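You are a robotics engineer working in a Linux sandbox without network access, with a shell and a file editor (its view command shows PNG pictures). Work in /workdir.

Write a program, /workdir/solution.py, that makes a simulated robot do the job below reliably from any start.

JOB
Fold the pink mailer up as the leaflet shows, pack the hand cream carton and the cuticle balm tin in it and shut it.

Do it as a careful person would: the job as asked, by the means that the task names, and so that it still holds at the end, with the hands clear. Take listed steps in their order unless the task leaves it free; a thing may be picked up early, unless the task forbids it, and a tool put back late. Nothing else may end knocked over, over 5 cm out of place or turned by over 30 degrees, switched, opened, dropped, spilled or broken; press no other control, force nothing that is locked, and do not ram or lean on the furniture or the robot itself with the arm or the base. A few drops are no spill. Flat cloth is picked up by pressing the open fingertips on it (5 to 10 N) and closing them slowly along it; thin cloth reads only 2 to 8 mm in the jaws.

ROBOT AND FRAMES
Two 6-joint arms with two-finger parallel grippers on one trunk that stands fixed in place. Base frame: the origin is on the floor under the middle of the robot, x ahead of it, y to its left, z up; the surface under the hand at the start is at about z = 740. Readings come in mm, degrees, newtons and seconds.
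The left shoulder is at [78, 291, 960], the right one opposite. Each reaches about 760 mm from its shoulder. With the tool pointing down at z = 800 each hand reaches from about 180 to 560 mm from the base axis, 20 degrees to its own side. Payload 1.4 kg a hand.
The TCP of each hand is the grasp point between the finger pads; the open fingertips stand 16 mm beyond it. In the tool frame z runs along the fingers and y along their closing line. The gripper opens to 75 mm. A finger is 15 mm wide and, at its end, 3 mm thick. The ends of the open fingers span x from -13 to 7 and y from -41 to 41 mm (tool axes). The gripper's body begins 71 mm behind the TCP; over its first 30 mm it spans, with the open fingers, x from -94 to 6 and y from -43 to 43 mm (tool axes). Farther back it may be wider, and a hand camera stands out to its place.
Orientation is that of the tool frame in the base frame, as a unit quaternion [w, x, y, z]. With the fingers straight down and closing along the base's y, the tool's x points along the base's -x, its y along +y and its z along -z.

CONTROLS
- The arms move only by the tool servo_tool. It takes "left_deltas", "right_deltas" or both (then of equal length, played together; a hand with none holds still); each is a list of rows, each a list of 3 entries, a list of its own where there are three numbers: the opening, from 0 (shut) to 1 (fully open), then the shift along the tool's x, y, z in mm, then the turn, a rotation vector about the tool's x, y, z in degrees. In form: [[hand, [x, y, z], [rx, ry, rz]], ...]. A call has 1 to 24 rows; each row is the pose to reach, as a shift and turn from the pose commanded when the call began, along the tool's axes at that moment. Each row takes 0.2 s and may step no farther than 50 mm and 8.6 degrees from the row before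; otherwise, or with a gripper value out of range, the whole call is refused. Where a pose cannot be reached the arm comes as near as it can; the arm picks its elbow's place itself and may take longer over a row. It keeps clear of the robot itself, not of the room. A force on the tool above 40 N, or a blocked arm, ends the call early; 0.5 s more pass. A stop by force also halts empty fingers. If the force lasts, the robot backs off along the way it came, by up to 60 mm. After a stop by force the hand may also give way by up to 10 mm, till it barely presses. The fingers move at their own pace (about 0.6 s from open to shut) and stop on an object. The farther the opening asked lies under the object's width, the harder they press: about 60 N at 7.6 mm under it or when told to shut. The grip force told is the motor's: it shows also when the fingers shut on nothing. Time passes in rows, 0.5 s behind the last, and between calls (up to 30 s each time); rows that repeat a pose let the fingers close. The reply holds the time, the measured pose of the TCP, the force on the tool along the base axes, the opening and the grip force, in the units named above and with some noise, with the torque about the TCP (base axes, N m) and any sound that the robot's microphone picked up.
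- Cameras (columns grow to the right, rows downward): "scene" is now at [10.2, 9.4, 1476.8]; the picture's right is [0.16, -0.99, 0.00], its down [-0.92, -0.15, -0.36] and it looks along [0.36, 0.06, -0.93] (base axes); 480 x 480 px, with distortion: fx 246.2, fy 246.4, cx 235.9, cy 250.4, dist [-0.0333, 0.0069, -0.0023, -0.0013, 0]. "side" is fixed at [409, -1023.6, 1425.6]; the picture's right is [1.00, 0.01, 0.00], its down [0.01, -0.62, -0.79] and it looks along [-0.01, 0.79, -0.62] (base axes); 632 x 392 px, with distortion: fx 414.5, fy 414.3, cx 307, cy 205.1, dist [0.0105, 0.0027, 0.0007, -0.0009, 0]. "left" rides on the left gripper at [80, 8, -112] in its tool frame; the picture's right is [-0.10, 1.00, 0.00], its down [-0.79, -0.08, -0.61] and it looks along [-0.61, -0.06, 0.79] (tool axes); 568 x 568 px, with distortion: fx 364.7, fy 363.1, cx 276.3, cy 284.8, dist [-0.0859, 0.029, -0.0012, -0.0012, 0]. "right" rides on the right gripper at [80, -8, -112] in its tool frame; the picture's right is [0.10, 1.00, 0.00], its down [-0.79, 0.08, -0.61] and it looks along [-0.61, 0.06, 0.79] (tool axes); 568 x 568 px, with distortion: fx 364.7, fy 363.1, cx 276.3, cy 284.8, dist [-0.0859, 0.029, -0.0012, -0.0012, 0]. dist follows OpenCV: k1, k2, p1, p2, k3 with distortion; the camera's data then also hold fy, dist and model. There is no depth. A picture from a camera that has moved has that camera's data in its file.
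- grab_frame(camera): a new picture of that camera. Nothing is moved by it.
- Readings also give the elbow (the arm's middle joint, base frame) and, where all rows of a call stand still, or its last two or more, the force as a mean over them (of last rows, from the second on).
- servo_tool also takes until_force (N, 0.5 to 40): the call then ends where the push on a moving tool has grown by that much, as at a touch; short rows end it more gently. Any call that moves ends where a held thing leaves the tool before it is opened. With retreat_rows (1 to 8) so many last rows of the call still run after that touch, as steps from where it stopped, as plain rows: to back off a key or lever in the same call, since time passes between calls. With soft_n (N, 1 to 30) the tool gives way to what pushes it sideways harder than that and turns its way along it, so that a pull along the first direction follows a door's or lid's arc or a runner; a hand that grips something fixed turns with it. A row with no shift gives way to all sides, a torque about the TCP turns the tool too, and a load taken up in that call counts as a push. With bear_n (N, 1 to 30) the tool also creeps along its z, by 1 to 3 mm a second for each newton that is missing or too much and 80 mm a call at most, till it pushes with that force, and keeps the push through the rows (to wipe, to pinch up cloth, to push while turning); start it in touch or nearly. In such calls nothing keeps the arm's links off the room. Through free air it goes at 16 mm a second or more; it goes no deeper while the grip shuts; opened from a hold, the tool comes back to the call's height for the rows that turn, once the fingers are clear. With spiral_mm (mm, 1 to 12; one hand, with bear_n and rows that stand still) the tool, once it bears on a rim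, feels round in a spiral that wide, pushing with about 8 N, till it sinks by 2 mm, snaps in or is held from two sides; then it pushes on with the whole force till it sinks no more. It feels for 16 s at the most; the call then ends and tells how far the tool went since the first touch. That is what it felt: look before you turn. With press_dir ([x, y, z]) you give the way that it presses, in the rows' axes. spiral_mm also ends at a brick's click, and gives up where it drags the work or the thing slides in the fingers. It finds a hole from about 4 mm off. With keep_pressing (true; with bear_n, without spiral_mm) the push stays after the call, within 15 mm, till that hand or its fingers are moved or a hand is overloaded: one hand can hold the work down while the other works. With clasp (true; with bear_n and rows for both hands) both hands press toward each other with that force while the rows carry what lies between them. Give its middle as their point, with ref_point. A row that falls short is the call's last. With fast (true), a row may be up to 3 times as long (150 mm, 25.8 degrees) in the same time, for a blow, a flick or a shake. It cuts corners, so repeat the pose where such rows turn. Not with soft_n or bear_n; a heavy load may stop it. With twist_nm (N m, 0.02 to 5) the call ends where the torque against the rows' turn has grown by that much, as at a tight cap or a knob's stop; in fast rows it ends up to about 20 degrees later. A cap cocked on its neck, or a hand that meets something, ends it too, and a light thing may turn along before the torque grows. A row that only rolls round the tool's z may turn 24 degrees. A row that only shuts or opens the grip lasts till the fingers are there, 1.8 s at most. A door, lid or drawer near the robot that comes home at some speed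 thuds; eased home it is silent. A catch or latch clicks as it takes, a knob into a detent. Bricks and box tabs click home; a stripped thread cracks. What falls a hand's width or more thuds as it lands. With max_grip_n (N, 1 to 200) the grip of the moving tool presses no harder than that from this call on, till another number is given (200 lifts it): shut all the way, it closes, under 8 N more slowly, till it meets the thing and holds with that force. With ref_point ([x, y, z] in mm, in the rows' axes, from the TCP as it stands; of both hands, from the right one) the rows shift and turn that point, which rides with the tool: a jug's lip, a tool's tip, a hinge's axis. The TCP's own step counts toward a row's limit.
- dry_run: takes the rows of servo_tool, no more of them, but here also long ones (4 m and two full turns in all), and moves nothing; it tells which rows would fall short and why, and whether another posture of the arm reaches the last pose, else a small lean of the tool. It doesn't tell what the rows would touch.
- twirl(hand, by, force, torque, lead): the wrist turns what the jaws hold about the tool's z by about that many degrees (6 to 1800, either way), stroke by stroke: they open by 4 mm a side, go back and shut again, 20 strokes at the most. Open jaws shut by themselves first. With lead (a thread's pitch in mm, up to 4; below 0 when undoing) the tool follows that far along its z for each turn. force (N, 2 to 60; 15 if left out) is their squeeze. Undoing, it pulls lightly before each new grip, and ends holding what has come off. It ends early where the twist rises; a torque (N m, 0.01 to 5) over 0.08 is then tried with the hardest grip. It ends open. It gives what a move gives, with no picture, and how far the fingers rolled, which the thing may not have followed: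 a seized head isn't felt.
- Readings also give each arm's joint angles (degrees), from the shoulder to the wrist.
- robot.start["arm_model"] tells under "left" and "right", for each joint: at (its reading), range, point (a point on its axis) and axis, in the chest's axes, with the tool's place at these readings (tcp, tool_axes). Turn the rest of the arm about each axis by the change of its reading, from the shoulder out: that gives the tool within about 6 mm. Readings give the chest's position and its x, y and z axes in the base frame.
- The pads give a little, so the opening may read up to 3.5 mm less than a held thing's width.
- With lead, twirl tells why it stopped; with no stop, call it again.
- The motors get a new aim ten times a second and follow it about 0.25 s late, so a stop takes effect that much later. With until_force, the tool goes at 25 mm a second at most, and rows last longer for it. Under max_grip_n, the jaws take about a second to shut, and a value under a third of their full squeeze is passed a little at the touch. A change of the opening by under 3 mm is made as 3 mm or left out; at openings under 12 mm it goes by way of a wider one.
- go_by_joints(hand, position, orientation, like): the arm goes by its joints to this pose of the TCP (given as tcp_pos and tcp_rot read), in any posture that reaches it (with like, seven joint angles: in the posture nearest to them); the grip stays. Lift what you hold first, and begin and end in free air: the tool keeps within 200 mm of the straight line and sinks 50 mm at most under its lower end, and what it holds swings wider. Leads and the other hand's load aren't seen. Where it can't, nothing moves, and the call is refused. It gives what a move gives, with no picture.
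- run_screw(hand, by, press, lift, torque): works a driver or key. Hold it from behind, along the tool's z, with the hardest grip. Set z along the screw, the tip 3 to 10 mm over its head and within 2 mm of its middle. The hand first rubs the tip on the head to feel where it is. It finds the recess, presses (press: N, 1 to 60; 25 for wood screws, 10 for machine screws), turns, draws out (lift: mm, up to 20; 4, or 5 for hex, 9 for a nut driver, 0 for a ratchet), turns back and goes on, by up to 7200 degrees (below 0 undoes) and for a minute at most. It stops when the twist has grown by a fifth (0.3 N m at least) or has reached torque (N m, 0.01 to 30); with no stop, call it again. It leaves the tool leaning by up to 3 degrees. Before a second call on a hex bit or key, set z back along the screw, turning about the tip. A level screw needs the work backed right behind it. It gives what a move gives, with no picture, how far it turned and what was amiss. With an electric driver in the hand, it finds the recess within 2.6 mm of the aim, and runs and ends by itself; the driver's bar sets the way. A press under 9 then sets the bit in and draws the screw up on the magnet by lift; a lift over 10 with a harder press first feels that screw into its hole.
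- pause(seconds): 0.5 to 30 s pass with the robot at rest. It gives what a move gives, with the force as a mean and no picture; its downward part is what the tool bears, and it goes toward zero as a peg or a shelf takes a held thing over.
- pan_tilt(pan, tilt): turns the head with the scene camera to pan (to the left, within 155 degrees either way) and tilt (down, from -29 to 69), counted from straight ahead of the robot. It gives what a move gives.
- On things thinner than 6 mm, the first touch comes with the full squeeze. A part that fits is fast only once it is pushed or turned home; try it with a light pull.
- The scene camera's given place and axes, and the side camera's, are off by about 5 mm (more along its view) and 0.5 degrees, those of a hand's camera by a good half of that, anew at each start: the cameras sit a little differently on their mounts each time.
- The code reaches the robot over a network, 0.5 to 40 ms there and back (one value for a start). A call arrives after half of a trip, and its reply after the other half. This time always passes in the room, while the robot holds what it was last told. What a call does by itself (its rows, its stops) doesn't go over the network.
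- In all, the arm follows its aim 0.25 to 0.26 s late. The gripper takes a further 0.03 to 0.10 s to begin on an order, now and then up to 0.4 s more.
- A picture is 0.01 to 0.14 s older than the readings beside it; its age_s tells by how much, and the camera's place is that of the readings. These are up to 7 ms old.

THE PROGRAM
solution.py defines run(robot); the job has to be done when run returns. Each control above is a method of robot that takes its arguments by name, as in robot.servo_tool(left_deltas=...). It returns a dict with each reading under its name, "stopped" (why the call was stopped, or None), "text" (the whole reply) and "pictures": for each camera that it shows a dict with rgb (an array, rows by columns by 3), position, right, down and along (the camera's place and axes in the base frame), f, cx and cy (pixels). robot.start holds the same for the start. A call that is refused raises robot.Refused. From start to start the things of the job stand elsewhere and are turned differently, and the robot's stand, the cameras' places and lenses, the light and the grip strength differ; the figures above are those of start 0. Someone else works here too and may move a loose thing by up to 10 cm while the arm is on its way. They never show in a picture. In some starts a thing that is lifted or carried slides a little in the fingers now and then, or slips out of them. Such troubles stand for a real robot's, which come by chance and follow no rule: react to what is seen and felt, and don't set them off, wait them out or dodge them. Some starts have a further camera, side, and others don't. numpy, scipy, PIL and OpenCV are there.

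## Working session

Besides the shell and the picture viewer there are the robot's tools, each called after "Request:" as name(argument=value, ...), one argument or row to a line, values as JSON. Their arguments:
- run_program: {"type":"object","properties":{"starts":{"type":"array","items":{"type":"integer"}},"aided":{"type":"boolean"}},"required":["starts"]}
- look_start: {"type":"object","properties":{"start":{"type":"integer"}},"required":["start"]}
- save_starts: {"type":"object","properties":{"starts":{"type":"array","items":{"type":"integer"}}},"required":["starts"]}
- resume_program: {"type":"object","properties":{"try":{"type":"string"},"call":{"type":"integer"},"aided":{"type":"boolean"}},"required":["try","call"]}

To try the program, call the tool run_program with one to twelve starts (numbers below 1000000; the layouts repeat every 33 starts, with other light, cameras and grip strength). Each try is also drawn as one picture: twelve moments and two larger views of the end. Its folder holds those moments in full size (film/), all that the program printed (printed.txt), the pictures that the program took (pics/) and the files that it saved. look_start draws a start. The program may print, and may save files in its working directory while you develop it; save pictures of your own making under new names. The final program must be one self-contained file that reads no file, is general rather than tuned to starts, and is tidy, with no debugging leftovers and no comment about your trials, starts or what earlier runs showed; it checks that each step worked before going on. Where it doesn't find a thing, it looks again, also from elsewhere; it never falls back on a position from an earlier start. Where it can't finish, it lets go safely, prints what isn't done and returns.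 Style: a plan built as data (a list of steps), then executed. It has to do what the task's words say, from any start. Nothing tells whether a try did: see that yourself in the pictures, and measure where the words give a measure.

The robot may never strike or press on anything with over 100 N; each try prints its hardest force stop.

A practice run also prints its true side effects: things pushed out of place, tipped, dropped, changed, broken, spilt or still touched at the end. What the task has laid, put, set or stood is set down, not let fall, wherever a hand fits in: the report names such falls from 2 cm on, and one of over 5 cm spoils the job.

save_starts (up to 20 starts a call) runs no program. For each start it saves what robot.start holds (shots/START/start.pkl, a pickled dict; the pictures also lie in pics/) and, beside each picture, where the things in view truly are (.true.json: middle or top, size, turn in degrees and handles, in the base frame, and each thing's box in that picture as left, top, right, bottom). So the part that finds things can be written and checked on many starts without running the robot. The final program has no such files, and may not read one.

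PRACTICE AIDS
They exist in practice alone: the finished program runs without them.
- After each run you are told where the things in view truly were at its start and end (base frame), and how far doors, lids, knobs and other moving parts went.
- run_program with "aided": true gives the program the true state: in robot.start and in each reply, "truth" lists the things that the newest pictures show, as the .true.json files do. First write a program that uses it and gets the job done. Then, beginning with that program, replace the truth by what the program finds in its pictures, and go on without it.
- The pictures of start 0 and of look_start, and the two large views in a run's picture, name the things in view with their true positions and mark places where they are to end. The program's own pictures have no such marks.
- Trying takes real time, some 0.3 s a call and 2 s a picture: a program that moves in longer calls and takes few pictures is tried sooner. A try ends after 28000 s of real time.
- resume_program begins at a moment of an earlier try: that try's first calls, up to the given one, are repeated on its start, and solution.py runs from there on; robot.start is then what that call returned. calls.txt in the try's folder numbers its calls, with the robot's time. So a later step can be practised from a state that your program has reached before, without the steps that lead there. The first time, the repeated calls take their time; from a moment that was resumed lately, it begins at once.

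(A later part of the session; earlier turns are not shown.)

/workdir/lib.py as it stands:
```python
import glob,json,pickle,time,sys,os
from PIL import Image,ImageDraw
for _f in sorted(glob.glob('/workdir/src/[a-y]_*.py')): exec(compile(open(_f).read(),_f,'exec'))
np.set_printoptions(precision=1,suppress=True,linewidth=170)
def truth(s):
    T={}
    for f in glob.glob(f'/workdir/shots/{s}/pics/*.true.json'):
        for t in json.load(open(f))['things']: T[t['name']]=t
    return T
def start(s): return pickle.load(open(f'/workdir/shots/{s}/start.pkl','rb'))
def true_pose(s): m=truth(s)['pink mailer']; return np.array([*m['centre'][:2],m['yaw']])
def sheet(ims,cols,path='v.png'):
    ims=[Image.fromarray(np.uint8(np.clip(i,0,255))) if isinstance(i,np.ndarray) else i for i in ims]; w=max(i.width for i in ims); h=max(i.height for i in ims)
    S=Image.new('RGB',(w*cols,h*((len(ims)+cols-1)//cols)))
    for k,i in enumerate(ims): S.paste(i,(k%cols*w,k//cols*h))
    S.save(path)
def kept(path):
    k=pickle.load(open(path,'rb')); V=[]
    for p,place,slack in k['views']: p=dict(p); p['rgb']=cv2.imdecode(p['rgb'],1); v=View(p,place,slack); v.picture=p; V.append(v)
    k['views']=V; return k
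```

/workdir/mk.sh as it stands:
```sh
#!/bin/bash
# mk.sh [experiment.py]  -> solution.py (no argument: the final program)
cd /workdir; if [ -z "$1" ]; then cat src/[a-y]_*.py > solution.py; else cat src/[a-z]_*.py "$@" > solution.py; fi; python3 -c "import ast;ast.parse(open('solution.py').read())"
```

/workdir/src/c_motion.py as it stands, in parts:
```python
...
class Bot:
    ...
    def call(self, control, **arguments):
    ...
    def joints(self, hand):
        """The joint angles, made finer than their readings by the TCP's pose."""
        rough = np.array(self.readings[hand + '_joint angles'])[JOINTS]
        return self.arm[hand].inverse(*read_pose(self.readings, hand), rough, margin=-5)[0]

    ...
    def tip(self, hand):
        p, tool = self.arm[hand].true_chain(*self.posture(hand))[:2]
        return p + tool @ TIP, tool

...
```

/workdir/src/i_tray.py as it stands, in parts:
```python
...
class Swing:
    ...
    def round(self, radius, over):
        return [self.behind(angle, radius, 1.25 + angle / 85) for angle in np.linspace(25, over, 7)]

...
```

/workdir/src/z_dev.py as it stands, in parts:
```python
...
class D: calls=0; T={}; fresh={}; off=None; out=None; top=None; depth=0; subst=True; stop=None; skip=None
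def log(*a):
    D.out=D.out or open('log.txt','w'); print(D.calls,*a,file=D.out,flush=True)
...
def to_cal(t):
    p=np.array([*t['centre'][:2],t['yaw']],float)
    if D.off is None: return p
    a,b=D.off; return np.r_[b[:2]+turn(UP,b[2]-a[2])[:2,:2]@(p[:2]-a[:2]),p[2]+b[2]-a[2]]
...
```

```bash
cd /workdir && cat src/c_motion.py src/z_dev.py
```

```text
# =============================================================================================================== motion

# A waypoint of the fingertips. What is left out stays as it is. push is the force (and torque) that the hand is to
# exert there, rows the least number of rows to take, and free makes the arm go there by its joints.
Way = namedtuple('Way', 'tip tool width push rows free', defaults=(None, None, None, None, 1, False))
NO_PUSH = np.zeros(3)


class Bot:
    """Moves the fingertips along waypoints, making up for the joints' softness and friction."""

    def __init__(self, robot):
        self.robot, self.readings = robot, dict(robot.start)
        self.arm = {hand: Arm(robot.start, hand) for hand in HANDS}
        self.width = {hand: min(75, self.opening(hand)) for hand in HANDS}
        self.sent, self.sent_q, self.aim, self.aim_q, self.loaded_q, self.push, self.sense = ({} for _ in range(7))
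        self.clicks, self.carrying = 0, None
        for hand in HANDS:
            self.sent[hand], self.sent_q[hand] = read_pose(self.readings, hand), self.joints(hand)
            self.take_over(hand)

    def take_over(self, hand):
        """Plan on from where the hand is."""
        self.aim_q[hand] = self.loaded_q[hand] = self.joints(hand)
        self.aim[hand], self.push[hand], self.sense[hand] = self.tip(hand), np.zeros(6), np.zeros(6)

    def rebase(self, hand):
        """Command the pose where the hand is. Rows count from the commanded pose, which a stop leaves unknown."""
        self.sent[hand], self.sent_q[hand] = read_pose(self.readings, hand), self.joints(hand)
        with suppress(Trouble):
            self.call('go_by_joints', hand=hand, position=self.readings[hand + '_tcp_pos'],
                      orientation=self.readings[hand + '_tcp_rot'], like=self.readings[hand + '_joint angles'])

    def restart(self, hands=HANDS):
        for hand in hands:
            self.rebase(hand)
            self.take_over(hand)

    def call(self, control, **arguments):
        try:
            reply = getattr(self.robot, control)(**arguments)
        except self.robot.Refused as refusal:
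            raise Trouble(f'{control} was refused: {refusal}')
        self.readings.update(reply)
        self.clicks += reply['text'].count('click')
        return reply

    def wait(self, seconds):
        self.call('pause', seconds=seconds)

    def opening(self, hand):
        return self.readings[hand + '_gripper_width']

    def joints(self, hand):
        """The joint angles, made finer than their readings by the TCP's pose."""
        rough = np.array(self.readings[hand + '_joint angles'])[JOINTS]
        return self.arm[hand].inverse(*read_pose(self.readings, hand), rough, margin=-5)[0]

    def posture(self, hand):
        q = self.joints(hand)
        return q, np.clip((self.sent_q[hand] - q)[0] / .15, -1, 1)

    def tip(self, hand):
        p, tool = self.arm[hand].true_chain(*self.posture(hand))[:2]
        return p + tool @ TIP, tool

    def via(self, hand, tip, tool, width=None):
        """A waypoint in free air, where the tool may lean as the wrist needs, and keep farther off the shoulder."""
        arm = self.arm[hand]
        for shift in range(0, 70 if arm.reach(tip) < 280 else 1, 10):
            moved = tip + shift * arm.outward(tip)
            leaned = arm.eased(moved, tool)
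            if arm.solve(moved - 5 * arm.outward(tip), leaned) is not None:
                break
        return Way(moved, leaned, width, NO_PUSH, free=True)

    def move(self, paths, step=30, grip=None):
        """Follow a list of waypoints with each hand named, side by side, in rows of at most `step` mm."""
        saved = [dict(d) for d in (self.aim, self.aim_q, self.loaded_q, self.push, self.sense, self.width)]
        rows = {hand: [] for hand in paths}
        try:
            for k in range(max(map(len, paths.values()))):
                ways = {hand: self.completed(hand, path[k] if k < len(path) else Way()) for hand, path in paths.items()}
                count = max(self.rows_needed(hand, way, step) for hand, way in ways.items())
                for hand, way in ways.items():
                    rows[hand] += self.rows_to(hand, way, count)
        except Trouble:
            self.aim, self.aim_q, self.loaded_q, self.push, self.sense, self.width = saved
            raise
        self.send(rows, **({} if grip is None else {'max_grip_n': grip}))

    def completed(self, hand, way):
        now = (*self.aim[hand], self.width[hand], self.push[hand])
        tip, tool, width, push = (old if new is None else new for old, new in zip(now, way))
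        return way._replace(tip=tip, tool=tool, width=width, push=np.r_[push, np.zeros(6 - len(push))])

    def landing(self, hand, way):
        """Whether the fingertips come down close to the table, so that they have to slow down."""
        return way.tip[2] < min(TABLE + 15, self.aim[hand][0][2] - 8)

    def rows_needed(self, hand, way, step):
        tip, tool = self.aim[hand]
        motion = max(length(way.tip - tip) / step, angle_between(tool, way.tool) / min(6, step / 3))
        motion = 1 + 2 * motion if self.landing(hand, way) else motion
        return max(way.rows, int(np.ceil(motion + length((way.push - self.push[hand])[:3]) / 5 - 1e-6)))

    def rows_to(self, hand, way, count):
        arm, rows = self.arm[hand], []
        (tip, tool), first, width, push = self.aim[hand], self.aim_q[hand], self.width[hand], self.push[hand]
        last = arm.nearly(way.tip, way.tool) if way.free else first
        for t in 1 - np.linspace(1, 0, count + 1)[1:] ** (2 if self.landing(hand, way) else 1):
            aim = tip + (way.tip - tip) * t, tool @ from_rotvec(t * to_rotvec(tool.T @ way.tool))
            q = arm.between(first, last, t) if way.free and last is not None else arm.nearly(*aim, self.aim_q[hand])
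            if q is None or last is None:
                raise Trouble(f'the {hand} hand cannot reach {way.tip.round()}')
            self.width[hand], self.push[hand] = width + (way.width - width) * t, push + (way.push - push) * t
            loaded = q + arm.give(q, self.push[hand])
            self.sense[hand] = np.clip(self.sense[hand] + (loaded - self.loaded_q[hand]) / .25, -1, 1)
            self.aim[hand], self.aim_q[hand], self.loaded_q[hand] = aim, q, loaded
            rows.append((arm.clip(loaded + BIAS + TRAIL * self.sense[hand]), self.width[hand]))
        return rows

    def within_limits(self, rows):
        """The rows, split where they step farther than servo_tool allows."""
        out, last = {hand: [] for hand in rows}, dict(self.sent_q)
        for row in zip(*rows.values()):
            ends = [(self.arm[hand].pose(last[hand]), self.arm[hand].pose(q)) for hand, (q, _) in zip(rows, row)]
            parts = 1 + int(max(max(length(a[0] - b[0]) / 46, angle_between(a[1], b[1]) / 8) for a, b in ends))
            for hand, (q, width) in zip(rows, row):
                out[hand] += [(last[hand] + (q - last[hand]) * k / parts, width) for k in range(1, parts + 1)]
                last[hand] = q
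        return out

    def deltas(self, hand, rows):
        """The rows as servo_tool takes them."""
        (tcp, tool), deltas = self.sent[hand], []
        for q, width in rows:
            self.sent[hand], self.sent_q[hand] = self.arm[hand].pose(q), q
            deltas.append([float(np.clip(width / 75, 0, 1)), ((self.sent[hand][0] - tcp) @ tool).tolist(),
                           np.degrees(to_rotvec(tool.T @ self.sent[hand][1])).tolist()])
        return deltas

    def send(self, rows, stops=3, **options):
        """Send rows of (joint angles, opening). A few stops that are part of the work do not end the move: those
        where a grip eases off a flap, and those where a hand that is to bear on something gets no farther."""
        while any(rows.values()):
            rows = self.within_limits(rows)
            deltas = {hand + '_deltas': self.deltas(hand, rows[hand][:24]) for hand in rows}
            reply, done = self.call('servo_tool', **deltas, **options), min(24, *map(len, rows.values()))
            stop = reply['stopped'] or ''
            eased = 'left the tool' in stop
            bearing_on = 'blocked' in stop and any(hand in stop and self.push[hand].any() for hand in HANDS)
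            if stop and (self.carrying or not stops or not (eased or bearing_on)):
                self.restart()
                raise Trouble(stop)
            for hand, short in re.findall(r'(left|right) hand out of reach.*?: rows? ([\d, -]+)', reply['text']):
                if hand in rows and str(done) in re.findall(r'\d+', short):
                    self.restart([hand])
                    raise Trouble(f'the {hand} hand fell short of its pose')
            if stop:
                done, stops = min([done, *map(int, re.findall(r'in row (\d+)', reply['text']))]) - eased, stops - 1
            rows = {hand: hand_rows[done:] for hand, hand_rows in rows.items()}
            if stop:
                self.resume([hand for hand in HANDS if not rows.get(hand) and self.push[hand].any()], stops)

    def resume(self, holding, stops):
        """After a stop, which slackens both hands, make those that hold the box bear down again, a little less."""
        rows = {hand: [(q, self.width[hand]) for q in np.linspace(self.joints(hand), self.sent_q[hand], 8)[1:-1]]
                for hand in holding}
        for hand in HANDS:
            self.rebase(hand)
        self.send(rows, stops)

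    def settle(self, hand):
        """Nudge the joints that friction has left short of their aim."""
        for _ in range(4):
            if length(self.tip(hand)[0] - self.aim[hand][0]) < 1.2:
                return
            q, lag = self.posture(hand)
            error, pull = self.aim_q[hand] - q, self.sent_q[hand] - q - BIAS
            error[0] += lag * self.arm[hand].cal[12]
            lead = np.where(error * pull > 0, np.maximum(np.abs(pull), .7 * FRICTION), .8 * FRICTION) * np.sign(error)
            off = np.abs(error) > [.08, .1, .12, .2, .2, .4]
            self.sense[hand] = np.where(off, np.sign(error), self.sense[hand])
            self.send({hand: [(np.where(off, q + error + lead + BIAS, self.sent_q[hand]), self.width[hand])]})
# ---- dev hooks
import pickle,os,time,traceback,sys,glob,gzip
np.set_printoptions(precision=1,suppress=True,linewidth=200)
class D: calls=0; T={}; fresh={}; off=None; out=None; top=None; depth=0; subst=True; stop=None; skip=None
def log(*a):
    D.out=D.out or open('log.txt','w'); print(D.calls,*a,file=D.out,flush=True)
_call=Bot.call
def call(self,control,**kw):
    before={h:read_pose(self.readings,h) for h in HANDS}
    try: r=_call(self,control,**kw)
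    except Trouble as e: log('  !! REFUSED',e); raise
    finally: D.calls+=1
    for h in HANDS:
        if h+'_deltas' in kw and (self.push[h].any() or r['stopped']) and length(self.sent[h][0]-before[h][0])>45:
            now=read_pose(self.readings,h); print(D.calls,h,'B' if 'blocked' in (r['stopped'] or '') else 'S' if r['stopped'] else '-','rows',len(kw[h+'_deltas']),'cmd %.0f'%length(kw[h+'_deltas'][-1][1]),'moved %.0f'%length(now[0]-before[h][0]),'lag %.0f %.0f'%(length(self.sent[h][0]-now[0]),angle_between(self.sent[h][1],now[1])),'F %.0f'%length(r[h+'_wrist_force']),self.sent_q[h]-self.joints(h),file=open('push.txt','a'))
    if control=='go_by_joints' and length(read_pose(self.readings,kw['hand'])[0]-kw['position'])>3: log('  !! rebase moved',kw['hand'],read_pose(self.readings,kw['hand'])[0]-kw['position'])
    for t in r.get('truth',[]) if control=='grab_frame' else []: D.T[t['name']]=t; D.fresh[t['name']]=D.calls
    odd=[l for l in r['text'].split('\n') if l and not l.startswith(('t:','left_','right_','chest','head','left joints','right joints','stops so','picture','left camera','right camera'))]
    if control!='grab_frame' and (odd or r['stopped']): log('  !!',[o[:170] for o in odd],*['%s:%d'%(f.name,f.lineno-globals()[f.name].__code__.co_firstlineno) for f in traceback.extract_stack() if f.name in globals() and callable(globals()[f.name]) and f.name not in('send','call','attempt','achieve','run')][-1:],'F',*[round(length(r[h+'_wrist_force'])) for h in HANDS])
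    return r
Bot.call=call
def zipped(p):
    p=dict(p); p['rgb']=cv2.imencode('.png',p['rgb'])[1]; return p
_vinit=View.__init__
def vinit(self,picture,place,slack): _vinit(self,picture,place,slack); self.picture=picture
View.__init__=vinit
def keep(tag,views,**extra):
    pickle.dump(dict(views=[(zipped(v.picture),v.place,v.slack) for v in views],T=dict(D.T),fresh=dict(D.fresh),calls=D.calls,off=D.off,**extra),open(f'k{D.calls:04d}_{tag}.pkl','wb'))
def true_name(n):
    w=n.split(); return 'pink mailer '+({'front':'front wall','back':'back wall','lid':'lid','tuck':'tuck flap'}.get(n) or w[0]+' '+{'outer':'outer wall','top':'wall top','inner':'inner wall','wing':'lid wing'}.get(w[1],' '.join(w[1:])))
def to_cal(t):
    p=np.array([*t['centre'][:2],t['yaw']],float)
    if D.off is None: return p
    a,b=D.off; return np.r_[b[:2]+turn(UP,b[2]-a[2])[:2,:2]@(p[:2]-a[:2]),p[2]+b[2]-a[2]]
def true_state(like,age=4):
    if 'pink mailer' not in D.T: return None
    x=np.r_[to_cal(D.T['pink mailer']),[D.T[true_name(n)]['now'] if D.fresh.get(true_name(n),-99)>=D.calls-age else np.nan for n in CREASES]]
    x[2]=like[2]+wrap(x[2]-like[2]); return x
SHORT=[''.join(w[0] for w in n.split()).upper() if ' ' in n else n for n in CREASES]
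def show(x,t=None):
    if t is None: return f'{x[:3]} '+' '.join(f'{n}={a:.0f}' for n,a in zip(SHORT,x[3:]) if a>2.5)
    return f'{t[:3]} err{x[:3]-t[:3]} '+' '.join(f'{n}={b:.0f}'+(f'({a-b:+.0f})' if abs(a-b)>2.5 else '') if b==b else f'{n}~{a:.0f}' for n,a,b in zip(SHORT,x[3:],t[3:]) if a>2.5 or b>2.5)
_calibrate=Job.calibrate
def calibrate(self):
    _calibrate(self)
    if 'pink mailer' in D.T: D.off=(to_cal(D.T['pink mailer']),self.state[:3].copy()); D.off[0][2]=D.off[1][2]+wrap(D.off[0][2]-D.off[1][2]); log('offset',D.off[1]-D.off[0])
    log('blank',self.state[:3],'edge',self.bench.edge,'lead',self.lead,things(self))
def things(job): return ' '.join(f"{t.name[-6:]} {job.things.get(t.name)}"+(f" true {to_cal(D.T[t.name])}" if t.name in D.T else '') for t in (CARTON,TIN))
PLAN[0]=PLAN[0]._replace(action=calibrate)
_interpret=Job.interpret
def interpret(self,views,*a):
    prior,moved,c=self.state.copy(),set(self.moved),time.process_time(); t=true_state(prior); keep('look',views,fixed=set(self.fixed),seen=self.seen.copy(),prior=prior,moved=moved,true=t,things=dict(self.things))
    try: _interpret(self,views,*a); bad=None
    except Trouble as e: bad=e
    log(f'  look {time.process_time()-c:.1f}s',bad or '',show(self.state,t))
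    if t is not None and D.subst:
        e=np.nan_to_num(self.state-t)
        for h in HANDS: e[SLOT[h+' inner']]+=e[SLOT[h+' top']]; e[SLOT[h+' top']]=0
        e=np.abs(e); wrong=e>np.r_[9,9,3,np.full(len(CREASES),12)]
        if bad or wrong.any(): log('  SUBST',[n for n,w in zip(['x','y','yaw']+SHORT,wrong) if w]); self.state=np.where(np.isnan(t),self.state,t); self.moved=set(); self.seen=self.state.copy()
    elif bad: raise bad
    elif t is not None and np.abs(np.nan_to_num(self.state-t)[:2]).max()>6: log('  POSE WRONG')
Job.interpret=interpret
_refine=Job.refine
def refine(self,hand,*a):
    prior=self.state.copy(); got=[]; view=self.view; self.view=lambda c:got.append(view(c)) or got[-1]
    try: return _refine(self,hand,*a)
    finally: del self.view; t=true_state(prior,1); keep('refine',got,prior=prior,true=t); log('  refine',hand,self.state[:3]-prior[:3],'' if t is None else f'err {self.state[:3]-t[:3]}')
Job.refine=refine
_search=search_thing
def search_thing(view,bench,thing,pose,*a):
    p,s=_search(view,bench,thing,pose,*a); log('  thing',thing.name[-6:],p,f'{s:.2f}','err %s'%(p-to_cal(D.T[thing.name])) if thing.name in D.T else '')
    if view.focal[0]>300: keep('thing',[view],name=thing.name,pose=pose,args=a)
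    return p,s
def dump(job):
    b=job.bot; return dict(job={k:v for k,v in vars(job).items() if k not in('bot','bench')},bench=job.bench and vars(job.bench),bot={k:v for k,v in vars(b).items() if k not in('robot','arm','readings')},
        readings={k:v for k,v in b.readings.items() if k not in('pictures','truth')},arm={h:vars(a) for h,a in b.arm.items()},D={k:getattr(D,k) for k in('calls','T','fresh','off','top')})
def undump(job,s,robot):
    vars(job).update(seen=s['job']['state'].copy(),lid_home=False,fixed=set(),doubted=None); vars(job).update(s['job']); job.packed=set(getattr(job,'packed',())); job.bench=Bench.__new__(Bench); vars(job.bench).update(s['bench']); job.bot=b=Bot.__new__(Bot); vars(b).update(s['bot']); b.robot=robot; b.readings=s['readings']; b.arm={}
    for h in HANDS: b.arm[h]=Arm.__new__(Arm); vars(b.arm[h]).update(s['arm'][h])
    for k,v in s['D'].items(): setattr(D,k,v)
def tag(r): return f"{r['t']:.1f}_{r['left_tcp_pos'][0]:.1f}_{r['right_tcp_pos'][1]:.1f}"
_init=Job.__init__
def init(self,robot):
    if robot.start['t']==0: return _init(self,robot)
    me=np.float64(tag(robot.start).split('_')); f=min(sorted(glob.glob('/workdir/runs/*/s0*.gz'))[::-1],key=lambda f:length(np.float64(os.path.basename(f)[:-3].split('_')[1:])-me)); log(me); undump(self,pickle.load(gzip.open(f)),robot); D.skip=D.top; log('resumed',f); self.bot.readings.update(robot.start); self.bot.restart(); resumed(self)
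def resumed(job): pass
Job.__init__=init
class Halt(BaseException): pass
_achieve=achieve
def achieve(job,step):
    if D.skip and D.skip!=step.name: return
    D.skip=None
    if not D.depth:
        D.top=step.name
        if D.stop and step.name.startswith(D.stop): save(job); raise Halt
    D.depth+=1
    try: _achieve(job,step)
    finally: D.depth-=1
def save(job):
    if job.bench: pickle.dump(dump(job),gzip.open(f's{D.calls:04d}_{tag(job.bot.readings)}.gz','wb',1))
_attempt=attempt
def attempt(job,step):
    save(job); log('STEP',step.name,f"t={job.bot.readings['t']:.0f}")
    try: _attempt(job,step)
    except Trouble: raise
    except Exception: log(traceback.format_exc()); raise
_print=print
def print(*a,**k):
    if 'file' not in k: log('PRINT',*a)
    _print(*a,**k)
_run=run
def run(robot):
    try: _run(robot); log('END')
    except Halt: log('HALT')
    except Exception: log(traceback.format_exc()); raise
D.trace=0; D.job=None; D.cams=()
def loc(p): return frame_at(D.tx).local(p)
def trace(bot,r,hands,note=''):
    for c in D.cams: r=bot.call('grab_frame',camera=c)
    for t in r.get('truth',[]): D.T[t['name']]=t; D.fresh[t['name']]=D.calls
    x=true_state(D.job.state,len(D.cams)); D.tx=x
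    log('   >',note,x[:3],' '.join(f'{n}={a:.0f}' for n,a in zip(SHORT,x[3:]) if abs(a)>2.5),'|',*[f"{h[0]}{loc(bot.tip(h)[0]).round()} d{(bot.tip(h)[0]-bot.arm[h].pose(bot.sent_q[h])[0]-bot.arm[h].pose(bot.sent_q[h])[1]@TIP-(bot.tip(h)[0]-read_pose(bot.readings,h)[0]-read_pose(bot.readings,h)[1]@TIP))@D.job.box.axes} w{bot.opening(h):.0f}".replace('. ',' ').replace('.]',']') for h in hands])
_send=Bot.send
def send(self,rows,*a,**o):
    if not D.trace or not rows: return _send(self,rows,*a,**o)
    for k in range(0,max(map(len,rows.values())),D.trace):
        try: _send(self,{h:r[k:k+D.trace] for h,r in rows.items()},*a,**o)
        finally: trace(self,self.readings,[h for h in HANDS if self.tip(h)[0][2]<TABLE+190])
Bot.send=send
D.traced={}
_attempt2=attempt
def attempt(job,step):
    D.job=job; D.trace=next((v for k,v in D.traced.items() if step.name.startswith(k)),0); _attempt2(job,step)
```

```bash
cd /workdir && cat > e6.py <<'E'
D.subst=False
D.traced={'put the hand':3}; D.cams=('left',)
_a3=attempt
def attempt(job,step):
    if job.tries[step.name]>=1 and step.name.startswith('put'): raise Halt
    _a3(job,step)
def trace(bot,r,hands,note=''):
    for c in D.cams: r=bot.call('grab_frame',camera=c)
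    t=[t for t in r.get('truth',[]) if 'carton' in t['name']]
    log('   >',t and to_cal(t[0]),bot.tip('left')[0],'aim',bot.aim['left'][0],bot.tip('left')[1][:,2].round(2)*100,'F',bot.readings['left_wrist_force'],bot.joints('left'))
E
./mk.sh e6.py; cat src/f_things.py | head -30
```

```text
# ===================================================================================================== bench and things

Thing = namedtuple('Thing', 'name outline height width mark u')      # u is where it goes in the box
CARTON = Thing('hand cream carton', tuple(mirrored([(45, -18), (45, 18)])), 20, 36, 'teal', -33)
TIN = Thing('cuticle balm tin', tuple((24.5 * cos(a), 24.5 * sin(a)) for a in range(0, 360, 15)), 18, 49, 'gold', 25)


def search_thing(view, bench, thing, pose, radius, floor=0):
    """The pose within `radius` at which the view shows the thing best, and how well (1 at best)."""
    mark = getattr(view, thing.mark)
    evidence = np.float32(np.where(view.lit, 2 * np.maximum(view.pale, mark) - 1, mark - (view.pink > .3)))
    top, at = TABLE + floor + thing.height, view.place[0]
    for radius, cell, turns in ((radius, 3, range(0, 180, 10)), (9, 1, range(-9, 10))):
        half, margin = int(radius / cell), int(85 / cell)
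        x, y = (np.indices((2 * (half + margin) + 1,) * 2) - half - margin) * cell + pose[:2, None, None]
        points = np.stack([x, y, np.full(x.shape, top)], -1)
        pixels, places = view.project(points), points[margin:-margin, margin:-margin]
        on_bench = bench.room(places) + bench.room(places + [40, 0, 0]) > 0      # the robot may hide the near edge
        seen, marked, found = sample(evidence, pixels, 0), sample(mark, pixels, 0), []
        for yaw in pose[2] + np.array(turns if thing is CARTON else [0]):
            corners = thing.outline @ turn(UP, yaw)[:2, :2].T
            foot = corners + (at[:2] - pose[:2] - corners) * thing.height / (at[2] - TABLE - floor)
            hull = cv2.convexHull(np.int32((np.r_[corners, foot][:, ::-1] / cell + margin) * 16))
            inside = cv2.fillConvexPoly(np.zeros((2 * margin + 1,) * 2, np.uint8), hull, 255, cv2.LINE_AA, 4) / 255
            ring = cv2.dilate(inside, cv2.getStructuringElement(cv2.MORPH_ELLIPSE, (18 // cell + 1,) * 2)) - inside
            shape = cv2.matchTemplate(seen, np.float32(inside / inside.sum() - ring / ring.sum()) / 2, cv2.TM_CCORR)
            colour = cv2.matchTemplate(marked, np.float32(inside / inside.sum()), cv2.TM_CCORR)
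            _, score, _, (column, row) = cv2.minMaxLoc(shape * np.clip(colour / .04, 0, 1) * on_bench)
```

Request:
resume_program(
  try="runs/099_start60",
  call=71,
  aided=true,
)

```text
start 60: the program ran to its end; ended at 136 s after 65 calls; force stops 0; side effects: none; picture: runs/100_start60/film.png
truly, at the start (base frame, mm): pink mailer middle [511.0, -17.0, 741.0], turned 42.0 degrees; hand cream carton middle [706.0, 242.0, 750.0], turned -108.0 degrees; pink mailer inside top [509.0, -14.0, 743.0], turned 42.0 degrees; cuticle balm tin middle [648.0, -320.0, 749.0], turned -41.0 degrees; pink mailer tuck flap middle [341.0, 176.0, 741.0], turned to -0.0 degrees (shut 90.0, open 0.0); pink mailer right lid wing middle [474.0, 184.0, 741.0], turned to 0.0 degrees (shut 90.0, open 0.0); pink mailer left inner wall middle [366.0, -146.0, 741.0], turned to 0.0 degrees (shut 90.0, open 0.0)
truly, at the end (base frame, mm): pink mailer middle [511.0, -17.0, 741.0], turned 42.0 degrees; hand cream carton middle [707.0, 241.0, 750.0], turned -107.0 degrees; pink mailer inside top [509.0, -14.0, 743.0], turned 42.0 degrees; cuticle balm tin middle [648.0, -320.0, 749.0], turned -41.0 degrees; pink mailer left front ear middle [483.0, -158.0, 741.0], turned to -0.0 degrees (shut 90.0, open 0.0); pink mailer left inner wall middle [366.0, -146.0, 741.0], turned to 0.0 degrees (shut 90.0, open 0.0); pink mailer right lid wing middle [474.0, 184.0, 741.0], turned to 0.0 degrees (shut 90.0, open 0.0); pink mailer left wall top middle [392.0, -123.0, 741.0], turned to 0.0 degrees (shut 90.0, open 0.0); pink mailer tuck flap middle [341.0, 176.0, 741.0], turned to -0.0 degrees (shut 90.0, open 0.0); pink mailer left outer wall middle [418.0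, -100.0, 741.0], turned to -0.0 degrees (shut 90.0, open 0.0); pink mailer lid middle [396.0, 114.0, 741.0], turned to -0.0 degrees (shut 90.0, open 0.0); pink mailer right back ear middle [540.0, 124.0, 741.0], turned to 0.0 degrees (shut 90.0, open 0.0); pink mailer left back ear middle [368.0, -28.0, 741.0], turned to 0.0 degrees (shut 90.0, open 0.0); pink mailer front wall middle [569.0, -83.0, 741.0], turned to 0.0 degrees (shut 90.0, open 0.0); pink mailer back wall middle [453.0, 49.0, 741.0], turned to -0.0 degrees (shut 90.0, open 0.0); pink mailer left lid wing middle [317.0, 44.0, 741.0], turned to 0.0 degrees (shut 90.0, open 0.0)
truly, parts that move: pink mailer tuck flap turns from 90 (shut) to 0 (open) degrees: -0 at the start, -0 to -0 on the way, -0 at the end; pink mailer right lid wing turns from 90 (shut) to 0 (open) degrees: 0 at the start, 0 to 0 on the way, 0 at the end; pink mailer left inner wall turns from 90 (shut) to 0 (open) degrees: 0 at the start, 0 to 0 on the way, 0 at the end; pink mailer lid turns from 90 (shut) to 0 (open) degrees: -0 at the start, -0 to -0 on the way, -0 at the end; pink mailer right back ear turns from 90 (shut) to 0 (open) degrees: 0 at the start, 0 to 0 on the way, 0 at the end; pink mailer back wall turns from 90 (shut) to 0 (open) degrees: -0 at the start, -0 to -0 on the way, -0 at the end; pink mailer left lid wing turns from 90 (shut) to 0 (open) degrees: 0 at the start, 0 to 0 on the way, 0 at the end; pink mailer right outer wall turns from 90 (shut) to 0 (open) degrees: -0 at the start, -0 to -0 on the way, -0 at the end
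```

```bash
cd /workdir && cat runs/100_start60/log.txt | cut -c1-220; ls runs/100_start60/pics | head -50 | tr '\n' ' '; cat mont.py
```

```text
0 [ 100.6  412.6 -212.3]
71 resumed /workdir/runs/099_start60/s0071_100.6_412.5_-212.1.gz
73 STEP put the hand cream carton aside t=102
75    > [ 708.7  230.8 -109.2] [470.3 243.  908.4] aim [631.8 238.8 821.7] [ 27. -35. -90.] F [-4.9, 1.9, -0.9] [  3.3  21.6  92.4  49.3  71.3 -48.8]
77    > [ 708.7  230.8 -109.2] [527.4 245.1 877.4] aim [631.8 238.8 821.7] [ 41. -25. -88.] F [-3.8, 0.2, 0.0] [  4.   29.8  89.   36.3  77.7 -32.3]
79    > [ 708.7  230.8 -109.2] [579.5 243.8 850.6] aim [631.8 238.8 821.7] [ 54. -16. -83.] F [-7.2, 1.6, 0.2] [  4.8  37.5  85.5  24.2  84.3 -15.5]
81    > [ 708.7  230.8 -109.2] [630.9 239.8 820.9] aim [631.8 238.8 821.7] [ 66.  -7. -74.] F [-4.7, 1.1, 0.4] [ 5.5 45.8 82.3 10.7 90.7  0.9]
82   thing carton [703 232  70] 0.93 err [ -5.7   1.2 179.2]
84    > [ 708.7  230.8 -109.2] [674.7 224.8 816.2] aim [695.1 222.  791. ] [ 70.  -8. -71.] F [-5.5, 1.1, -0.8] [ 6.4 54.5 69.2 12.  90.7  1.4]
86    > [ 708.7  230.8 -109.2] [695.8 222.1 792.8] aim [695.1 222.  791. ] [ 70.  -9. -71.] F [-0.8, 0.1, 0.3] [ 6.4 62.2 59.7 13.7 90.6  1.4]
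88    > [ 708.7  230.8 -109.2] [695.8 222.1 791.8] aim [695.1 222.  791. ] [ 71.  -9. -70.] F [2.6, 0.6, 0.5] [ 6.4 62.1 60.3 12.9 90.6  1.3]
90    > [ 708.7  230.8 -109.2] [694.  222.5 782. ] aim [635.5 228.4 764. ] [ 70.  -8. -70.] F [0.0, 0.6, 1.9] [ 6.4 62.7 61.4 11.4 90.7  1.4]
92    > [ 708.7  230.8 -109.2] [693.8 222.4 772.5] aim [635.5 228.4 764. ] [ 70.  -8. -70.] F [-1.1, 0.5, 1.3] [ 6.5 63.7 61.8 10.  90.8  1.5]
94    > [ 708.7  230.8 -109.2] [693.7 222.5 764.4] aim [635.5 228.4 764. ] [ 70.  -8. -71.] F [-5.4, 1.1, 2.7] [ 6.5 64.7 61.6  9.5 90.7  1.5]
96    > [ 709.7  229.7 -108.2] [657.8 228.8 744.4] aim [635.5 228.4 764. ] [ 66.  -7. -74.] F [8.7, -1.1, -2.5] [ 6.4 60.3 73.8  4.8 91.2  1.3]
98    > [ 709.7  229.7 -108.2] [619.3 233.  743.9] aim [635.5 228.4 764. ] [ 65.  -7. -76.] F [7.8, -0.8, 1.0] [ 6.4 53.3 87.8 -1.1 91.2  1.5]
100    > [ 709.7  229.7 -108.2] [621.3 231.4 794. ] aim [619.3 233.  824. ] [ 71.  -8. -70.] F [-2.5, 0.4, -1.5] [ 6.2 45.5 92.1 -2.1 90.9  1.4]
102    > [ 709.7  229.7 -108.2] [620.5 232.1 823.5] aim [619.3 233.  824. ] [ 70.  -9. -71.] F [0.6, 0.3, -2.6] [ 6.1 42.1 90.5  3.2 90.6  1.2]
104    > [ 709.7  229.7 -108.2] [598.5 307.3 845.9] aim [290. 520. 975.] [ 64.   1. -77.] F [3.6, -0.4, -1.8] [-1.6 37.4 89.9 13.7 90.8  1.2]
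106    > [ 709.7  229.7 -108.2] [564.2 373.8 868.2] aim [290. 520. 975.] [ 57.   9. -82.] F [2.3, 0.4, -0.8] [-9.1 32.9 89.4 23.6 91.1  1.2]
108    > [ 709.7  229.7 -108.2] [514.9 430.3 889.9] aim [290. 520. 975.] [ 47.  14. -87.] F [-1.6, -1.9, -1.2] [-16.6  28.2  89.3  34.1  91.4   1.4]
110    > [ 709.7  229.7 -108.2] [458.  474.2 915. ] aim [290. 520. 975.] [ 37.  17. -91.] F [-2.9, -2.0, -1.6] [-24.1  23.4  88.8  44.8  91.5   1.4]
112    > [ 709.7  229.7 -108.2] [398.4 504.9 939. ] aim [290. 520. 975.] [ 28.  18. -94.] F [2.9, 1.1, 0.2] [-31.5  18.6  88.9  54.2  91.8   1.7]
114    > [ 709.7  229.7 -108.2] [332.  522.2 963.7] aim [290. 520. 975.] [ 19.  16. -97.] F [2.3, 2.0, -0.8] [-39.2  13.4  89.3  63.8  91.9   1.7]
116    > [ 709.7  229.7 -108.2] [289.3 520.8 976. ] aim [290. 520. 975.] [ 12.  12. -98.] F [1.8, 0.6, -2.1] [-43.9  10.8  89.3  71.1  92.    2. ]
117   thing carton [706 231  74] 0.73 err [ -3.7   1.3 182.2]
119    > [ 709.7  229.7 -108.2] [318.  488.9 968.9] aim [415.6 237.3 940. ] [ 18.   5. -98.] F [1.1, 2.3, 1.9] [-37.1  11.   90.9  69.4  87.4  -9.1]
121    > [ 709.7  229.7 -108.2] [346.1 452.7 962.1] aim [415.6 237.3 940. ] [ 21.  -3. -98.] F [-3.3, -0.1, -0.4] [-30.   11.7  91.6  68.2  83.5 -18.5]
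123    > [ 709.7  229.7 -108.2] [371.9 411.5 958.3] aim [415.6 237.3 940. ] [ 24. -12. -96.] F [-1.7, -1.6, -0.3] [-22.7  12.1  92.1  66.8  79.6 -28.3]
125    > [ 709.7  229.7 -108.2] [391.  370.2 953.5] aim [415.6 237.3 940. ] [ 24. -21. -95.] F [2.0, -0.2, 2.3] [-16.1  12.7  92.6  65.7  75.3 -38.3]
127    > [ 709.7  229.7 -108.2] [403.8 324.  946. ] aim [415.6 237.3 940. ] [ 22. -30. -93.] F [1.7, 0.3, 1.2] [ -9.2  12.7  94.5  63.7  71.6 -48.6]
129    > [ 709.7  229.7 -108.2] [411.8 272.3 940.6] aim [415.6 237.3 940. ] [ 18. -39. -90.] F [-1.0, 0.6, 2.0] [ -2.2  13.   95.9  62.   67.2 -58.5]
131    > [ 709.7  229.7 -108.2] [414.  235.8 936.6] aim [415.6 237.3 940. ] [ 14. -44. -89.] F [-4.2, 0.2, -1.5] [  2.6  13.4  96.6  60.8  64.8 -65. ]
136   look 0.7s  [508.3 -24.1  40.8] err[-0.8 -0.3 -0. ] 
136 HALT
092_left.json 092_left.png 095_left.json 095_left.png 097_left.json 097_left.png 099_left.json 099_left.png 100_left.json 100_left.png 102_left.json 102_left.png 104_left.json 104_left.png 106_left.json 106_left.png 109_left.json 109_left.png 111_left.json 111_left.png 113_left.json 113_left.png 115_left.json 115_left.png 117_left.json 117_left.png 119_left.json 119_left.png 122_left.json 122_left.png 124_left.json 124_left.png 126_left.json 126_left.png 128_left.json 128_left.png 130_left.json 130_left.png 132_left.json 132_left.png 135_left.json 135_left.png 137_left.json 137_left.png 138_scene.json 138_scene.png 140_left.json 140_left.png 142_left.json 142_left.png import sys,glob
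from PIL import Image,ImageDraw
# mont.py dir pattern cols scale x0 y0 x1 y1 [first last]
d,pat,cols,sc=sys.argv[1],sys.argv[2],int(sys.argv[3]),float(sys.argv[4]); box=tuple(map(int,sys.argv[5:9])) if len(sys.argv)>8 and sys.argv[7]!='0' else None
fs=[f for f in sorted(glob.glob(f'runs/{d}/pics/*{pat}.png')) if '/000_' not in f]
if len(sys.argv)>9: fs=[fs[int(i)] for i in sys.argv[9].split(',')] if ',' in sys.argv[9] else eval('fs['+sys.argv[9]+']')
ims=[Image.open(f).crop(box) if box else Image.open(f) for f in fs]; ims=[i.resize((int(i.width*sc),int(i.height*sc)),Image.LANCZOS) for i in ims]
w=max(i.width for i in ims);h=max(i.height for i in ims); W=Image.new('RGB',(w*cols,h*((len(ims)+cols-1)//cols)))
for k,(i,f) in enumerate(zip(ims,fs)): ImageDraw.Draw(i).text((3,3),f.split('/')[-1][:-4],fill=(0,255,255)); W.paste(i,(k%cols*w,k//cols*h))
W.save('v.png'); print(W.size,len(fs))
```

```bash
cd /workdir && cat src/h_blank.py; cat st.py ed.py; grep -l "slide_thing" runs/*/log.txt | head
```

```text
# ======================================================================================================= the flat blank

DRAG_SPOTS = mirrored([(116, -88), (116, 88), (125, 0), (190, 0), (106, 183)]) + [(0, 255)]


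def press(point, tool, force):
    """Waypoints that set the shut fingertips gently on a point and bear down on it."""
    return [Way(point + 27 * UP, tool, 0), Way(point + 9 * UP, rows=5), Way(point, rows=4), Way(push=-force * UP)]


def let_up(bot, hand, by):
    tip, tool = bot.aim[hand]
    return [Way(push=NO_PUSH), Way(tip - tool[:, 2] * by)]


def rise(bot, hand, by):
    """Waypoints that stop pushing where the fingertips have got to, and lift them."""
    tip = np.r_[bot.tip(hand)[0][:2], bot.aim[hand][0][2]]
    return [Way(tip, push=NO_PUSH), Way(tip + by * UP)]


def across(tool, towards):
    """The fingers' closing line, in the sense that points along `towards`."""
    return tool[:, 1] * np.sign(tool[:, 1] @ towards)


class Crease(Frame):
    """Axes under a crease: along it towards the robot, out into its flap, and up."""

    def __init__(self, box, at, out):
        out = box.vector(*out, 0)
        along = np.cross(out, UP)
        super().__init__(box.point(*at, 0), np.c_[-np.sign(along[0]) * along, out, UP])

    def leaning(self, lean, back):
        """The tool, leaning out over the flap and back towards the robot."""
        return tool_axes(-self.vector(sin(back), sin(lean) * cos(back), cos(lean) * cos(back)), self.axes[:, 0])

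    def ray(self, angle):
        return self.vector(0, cos(angle), sin(angle))

    def under(self, angle, radius, push=0, tool=None):
        """The fingertips against the flap's outer face when it stands at that angle."""
        inward = self.ray(angle + 90)
        return Way(self.point(0, 0, CARD / 2) + radius * self.ray(angle) - 4 * inward, tool, 0, push * inward)


def sideways_pose(job):
    """The blank before the robot with its front wall towards the lead hand, as the long walls are folded."""
    k = SIDE[job.lead]
    return np.array([job.depth, -k * 65, job.state[2] + wrap(90 - 92 * k - job.state[2])])


def off_pose(job, goal):
    error = goal - job.state[:3]
    return max(abs(error[0]) / 22, abs(error[1]) / 35, abs(error[2]) / 7)


def drag_path(now, goal, turning):
    """Frames of the blank as its middle goes straight to its goal, and beyond it as the hands give and slip."""
    first, last, by = frame_at(now).point(*MIDDLE), frame_at(goal).point(*MIDDLE), (goal[2] - now[2]) * turning
    parts = np.linspace(0, 1.12 + 20 / (length(last - first) + 2.3 * abs(by) + 15), 21)
    turns = [turn(UP, now[2] + by * t) for t in parts]
    return [Frame(first + t * (last - first) - axes @ MIDDLE, axes) for t, axes in zip(parts, turns)]


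def plan_drag(job, goal):
    """The spots for the two fingertips that take the blank farthest along its path, and that part of the path."""
    arms, outline = job.bot.arm, np.c_[RIM[::4, :2], np.zeros(len(RIM[::4]))]
    for turning in (1, .5, 0):
        path = drag_path(job.state[:3], goal, turning)
        gaps = [job.bench.gap(frame.origin + outline @ frame.axes.T).min() for frame in path]
        if min(gaps) >= min(gaps[0] - 3, 15) or length(path[0].point(*MIDDLE) - path[-1].point(*MIDDLE)) < 25:
            break
    tracks = {spot: np.array([frame.point(*spot, CARD) for frame in path]) for spot in DRAG_SPOTS}
    usable, wrists, plans = {}, {}, []
    for (spot, track), hand in product(tracks.items(), HANDS):
        tools = np.array([arms[hand].radial(p) for p in track])
        reached = [230 < arms[hand].reach(p) < 570 and p[0] > 235 and clear_of_plate(p, tool, 8)
                   for p, tool in zip(track, tools)]
        usable[spot, hand] = (job.bench.room(track) > 15) & reached
        wrists[spot, hand] = track + tools @ WRIST
    for left, right in product(DRAG_SPOTS, repeat=2):
        fine = (usable[left, 'left'] & usable[right, 'right'] & (tracks[left][:, 1] - tracks[right][:, 1] > 120)
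                & (np.linalg.norm(wrists[left, 'left'] - wrists[right, 'right'], axis=1) > 175))
        count = int(np.cumprod(fine).sum())
        if count > 2 and length(np.subtract(left, right)) > 200:
            strain = max(abs(arms[hand].reach(p) - 350) for hand, spot in zip(HANDS, (left, right))
                         for p in tracks[spot][:count])
            plans.append((count - strain / 150, left, right, count))
    if not plans:
        raise Trouble('the hands cannot take the blank along')
    _, left, right, count = max(plans)
    return {'left': tracks[left][:count], 'right': tracks[right][:count]}, path[count - 1]


def drag_blank(job, force=7):
    """Slide and turn the blank under two fingertips."""
    bot = job.bot
    tracks, end = plan_drag(job, sideways_pose(job))
    tools = {hand: bot.arm[hand].radial(tracks[hand][0]) for hand in HANDS}
    bot.move({hand: [bot.via(hand, tracks[hand][0] + 70 * UP, tools[hand])] for hand in HANDS})
    job.refine(min(HANDS, key=lambda hand: bot.arm[hand].reach(tracks[hand][0])))
    paths = {hand: press(tracks[hand][0], tools[hand], force) for hand in HANDS}
    for hand, track in tracks.items():
        track = track[np.linspace(0, len(track) - 1, 2 + len(track) // 3).round().astype(int)]
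        pushes = [force * (.6 * step / (length(step) + 1) - UP) for step in np.diff(track, axis=0)]
        paths[hand] += [Way(push=pushes[0])] + [Way(p, bot.arm[hand].radial(p), push=push)
                                                for p, push in zip(track[1:], pushes)]
    bot.move(paths, step=15)
    moved = np.r_[end.origin[:2] - job.state[:2], wrap(bearing(end.axes[:, 0]) - job.state[2])]
    job.state[:3] += moved / 1.25
    bot.move({hand: rise(bot, hand, 50) for hand in HANDS})


def lift_flap(job, hand, name, at, span, back=0, again=41):
    """Raise a flat flap: one finger stands behind its crease, the other grips its edge, and the hand rolls.
    A flap that is already a little raised is rolled by `again` and held, with the jaws kept from shutting on it."""
    bot, out = job.bot, PANELS[name].outward
    crease = Crease(job.box, at, out)
    tool = crease.leaning(2, back)
    bot.move({hand: [bot.via(hand, crease.point(0, 30, 120), tool, 75), Way(crease.point(0, 30, 50), tool)]})
    job.refine(hand)
    crease = Crease(job.box, at, out)

    def way(behind, z, angle, gap, width, push=None, rows=1):
        tool = crease.leaning(-angle, max(back, (angle - 8) * .3))
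        return Way(crease.point(0, -behind, z) + across(tool, crease.ray(0)) * gap / 2, tool, width, push, rows)

    def rolled(angle, width, push=None, rows=1):
        return way(7, 3, angle, span + 7 * cos(angle), width, push, rows)

    wide = min(75, span + 12.5)
    bot.move({hand: [way(9, 7, -2, wide, wide)]})
    bot.settle(hand)
    bot.move({hand: [way(9, 2, -2, wide, wide), Way(push=-14 * UP)]})
    first = job.angle(name)
    roll, grip, rest = (again, span - 6, 8) if first > 7 else (41, 0, 0)
    job.expect({name: first + 15})
    bot.move({hand: [way(8, 2, -2, span + 8, grip, rows=3), way(7, 2, -2, span + 7, grip, -20 * UP, 2),
                     rolled(10, grip), rolled(.6 * roll, grip), rolled(roll, grip)] + [Way()] * rest}, step=18, grip=18)
    bot.move({hand: [rolled(roll, 75, rows=3), Way(push=NO_PUSH), way(-3, 50, roll / 2, span + 7, 75),
                     Way(crease.point(0, 50, 120), crease.leaning(2, max(back, 8)))]})


def lift_front(job):
    lift_flap(job, job.lead, 'front', (-35 * SIDE[job.lead], -WALL), 62.5)


def lift_tuck(job):
    lift_flap(job, OTHER[job.lead], 'tuck', (-20 * SIDE[job.lead], TUCK), 56)


def raise_back(job, top=76):
    """Pinch the tuck flap and swing the lid up by it, pulling it straight so that only the back wall's crease gives."""
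    bot, lead, hand = job.bot, job.lead, OTHER[job.lead]
    first, flap = job.angle('back'), job.angle('tuck')
    back = Crease(job.box, (0, WALL), (0, 1))
    tool = back.leaning(-42, 8)

    def pinch(angle, tuck, width, force=0, out=0, rows=1):
        state = changed(job.state, {'back': angle, 'lid': job.angle('lid') + 8 * force, 'tuck': tuck})
        frame = panel_frames(state)['tuck']
        tip = frame.point(-25 * SIDE[lead], TUCK + 36, CARD / 2 + max(0, width / 2 - 9)) + out * back.ray(angle)
        return Way(tip, back.leaning(90 - max(36, angle + tuck), 20), width,
                   force * (2 * back.ray(angle) + 1.5 * back.ray(angle + 90)), rows)

    start = pinch(first, flap, 38, out=50)
    bot.move({lead: [bot.via(lead, back.point(0, -75, 100), tool)],
              hand: [bot.via(hand, start.tip + 70 * UP, start.tool)]})
    job.refine(lead)
    back = Crease(job.box, (0, WALL), (0, 1))
    bot.move({lead: press(back.point(10, -35, CARD), tool, 14), hand: [pinch(first, flap, 38, out=45)]})
    bot.settle(hand)
    bot.move({hand: [pinch(first, flap, 38, rows=4), pinch(first, max(flap, 34), 0, rows=5)]}, grip=25)
    job.expect({'back': 42})
    bot.move({hand: [pinch(angle, 30 - angle / 5, 0, 1) for angle in np.linspace(first + 6, top, 8)]}, step=25)
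    bot.wait(7)
    bot.move({hand: [pinch(angle, 30 - angle / 5, 0, .3) for angle in np.linspace(top, 48, 3)]
              + [pinch(44, 25, 36, rows=3), pinch(44, 25, 36, out=45)]}, step=25)
    bot.move({lead: let_up(bot, lead, 70)})


def fold_walls(job, over=144):
    """Fold the front and the back wall well past upright and hold them there, as the card springs back."""
    bot, lead, other = job.bot, job.lead, OTHER[job.lead]
    front = Crease(job.box, (0, -WALL), (0, -1))
    tool, high = front.leaning(-10, 10), np.vstack(panel_corners(job.state))[:, 2].max() - TABLE + 40
    bot.move({lead: [bot.via(lead, front.point(0, 150, 120), front.leaning(35, 5))],
              other: [bot.via(other, front.point(*at, high), tool) for at in ((25, -270), (0, -85))]})
    job.refine(lead)
    front, back = Crease(job.box, (0, -WALL), (0, -1)), Crease(job.box, (0, WALL), (0, 1))
    first = job.angle('front') - 10
    start = front.under(first, 48, tool=front.leaning(52, 5))
    bot.move({lead: [start._replace(tip=start.tip + 45 * front.ray(0))],
              other: press(front.point(-5, -80, CARD), tool, 12)})
    bot.settle(lead)
    job.expect({'front': 83})
    bot.move({lead: [start] + [front.under(a, 48 - max(0, a - 90) / 9, 3 + a / 60, front.leaning(50 + a / 8, 5))
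                               for a in np.linspace(first + 15, over, 7)] + [Way(push=-10 * UP)]}, step=20)
    first = job.angle('back') - 12
    start = back.under(first, 46, tool=back.leaning(58, 3))
    bot.move({other: let_up(bot, other, 40) + [bot.via(other, front.point(0, -85, high), tool),
                                               bot.via(other, back.point(0, 190, high), back.leaning(30, 3)),
                                               Way(back.point(0, 190, 60), start.tool), Way(back.point(0, 110, 30))]})
    job.expect({'back': 80})
    bot.move({other: [start] + [back.under(a, 46, 2 + a / 30, back.leaning(58 - max(0, a - 60) / 6, 5))
                                for a in np.linspace(first + 15, over, 6)] + [back.under(over, 46, 10)]}, step=20)
    bot.wait(9)
    bot.move({hand: [crease.under(a, 46) for a in np.linspace(130, 62, 4)] + [Way(crease.point(0, 110, 70))]
              for hand, crease in ((lead, front), (other, back))}, step=20)
exec(open('lib.py').read())
import gzip
def load_job(pattern):
    s=pickle.load(gzip.open(sorted(glob.glob(pattern))[0])); job=Job.__new__(Job); vars(job).update(s['job']); job.bench=Bench.__new__(Bench); vars(job.bench).update(s['bench']); job.bot=b=Bot.__new__(Bot); vars(b).update(s['bot']); b.readings=s['readings']; b.arm={}
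    for h in HANDS: b.arm[h]=Arm.__new__(Arm); vars(b.arm[h]).update(s['arm'][h])
    return job
def sub(f,a,b,n=1):
    import glob; f=glob.glob('/workdir/src/'+f+'_*')[0] if len(f)==1 else f
    s=open(f).read(); assert a in s,(f,a); open(f,'w').write(s.replace(a,b) if n==0 else s.replace(a,b,n))
def cut(f,start,end,new):
    import glob; f=glob.glob('/workdir/src/'+f+'_*')[0] if len(f)==1 else f
    s=open(f).read(); i=s.index(start); j=s.index(end,i) if end else len(s); open(f,'w').write(s[:i]+new+s[j:])
runs/099_start60/log.txt
```

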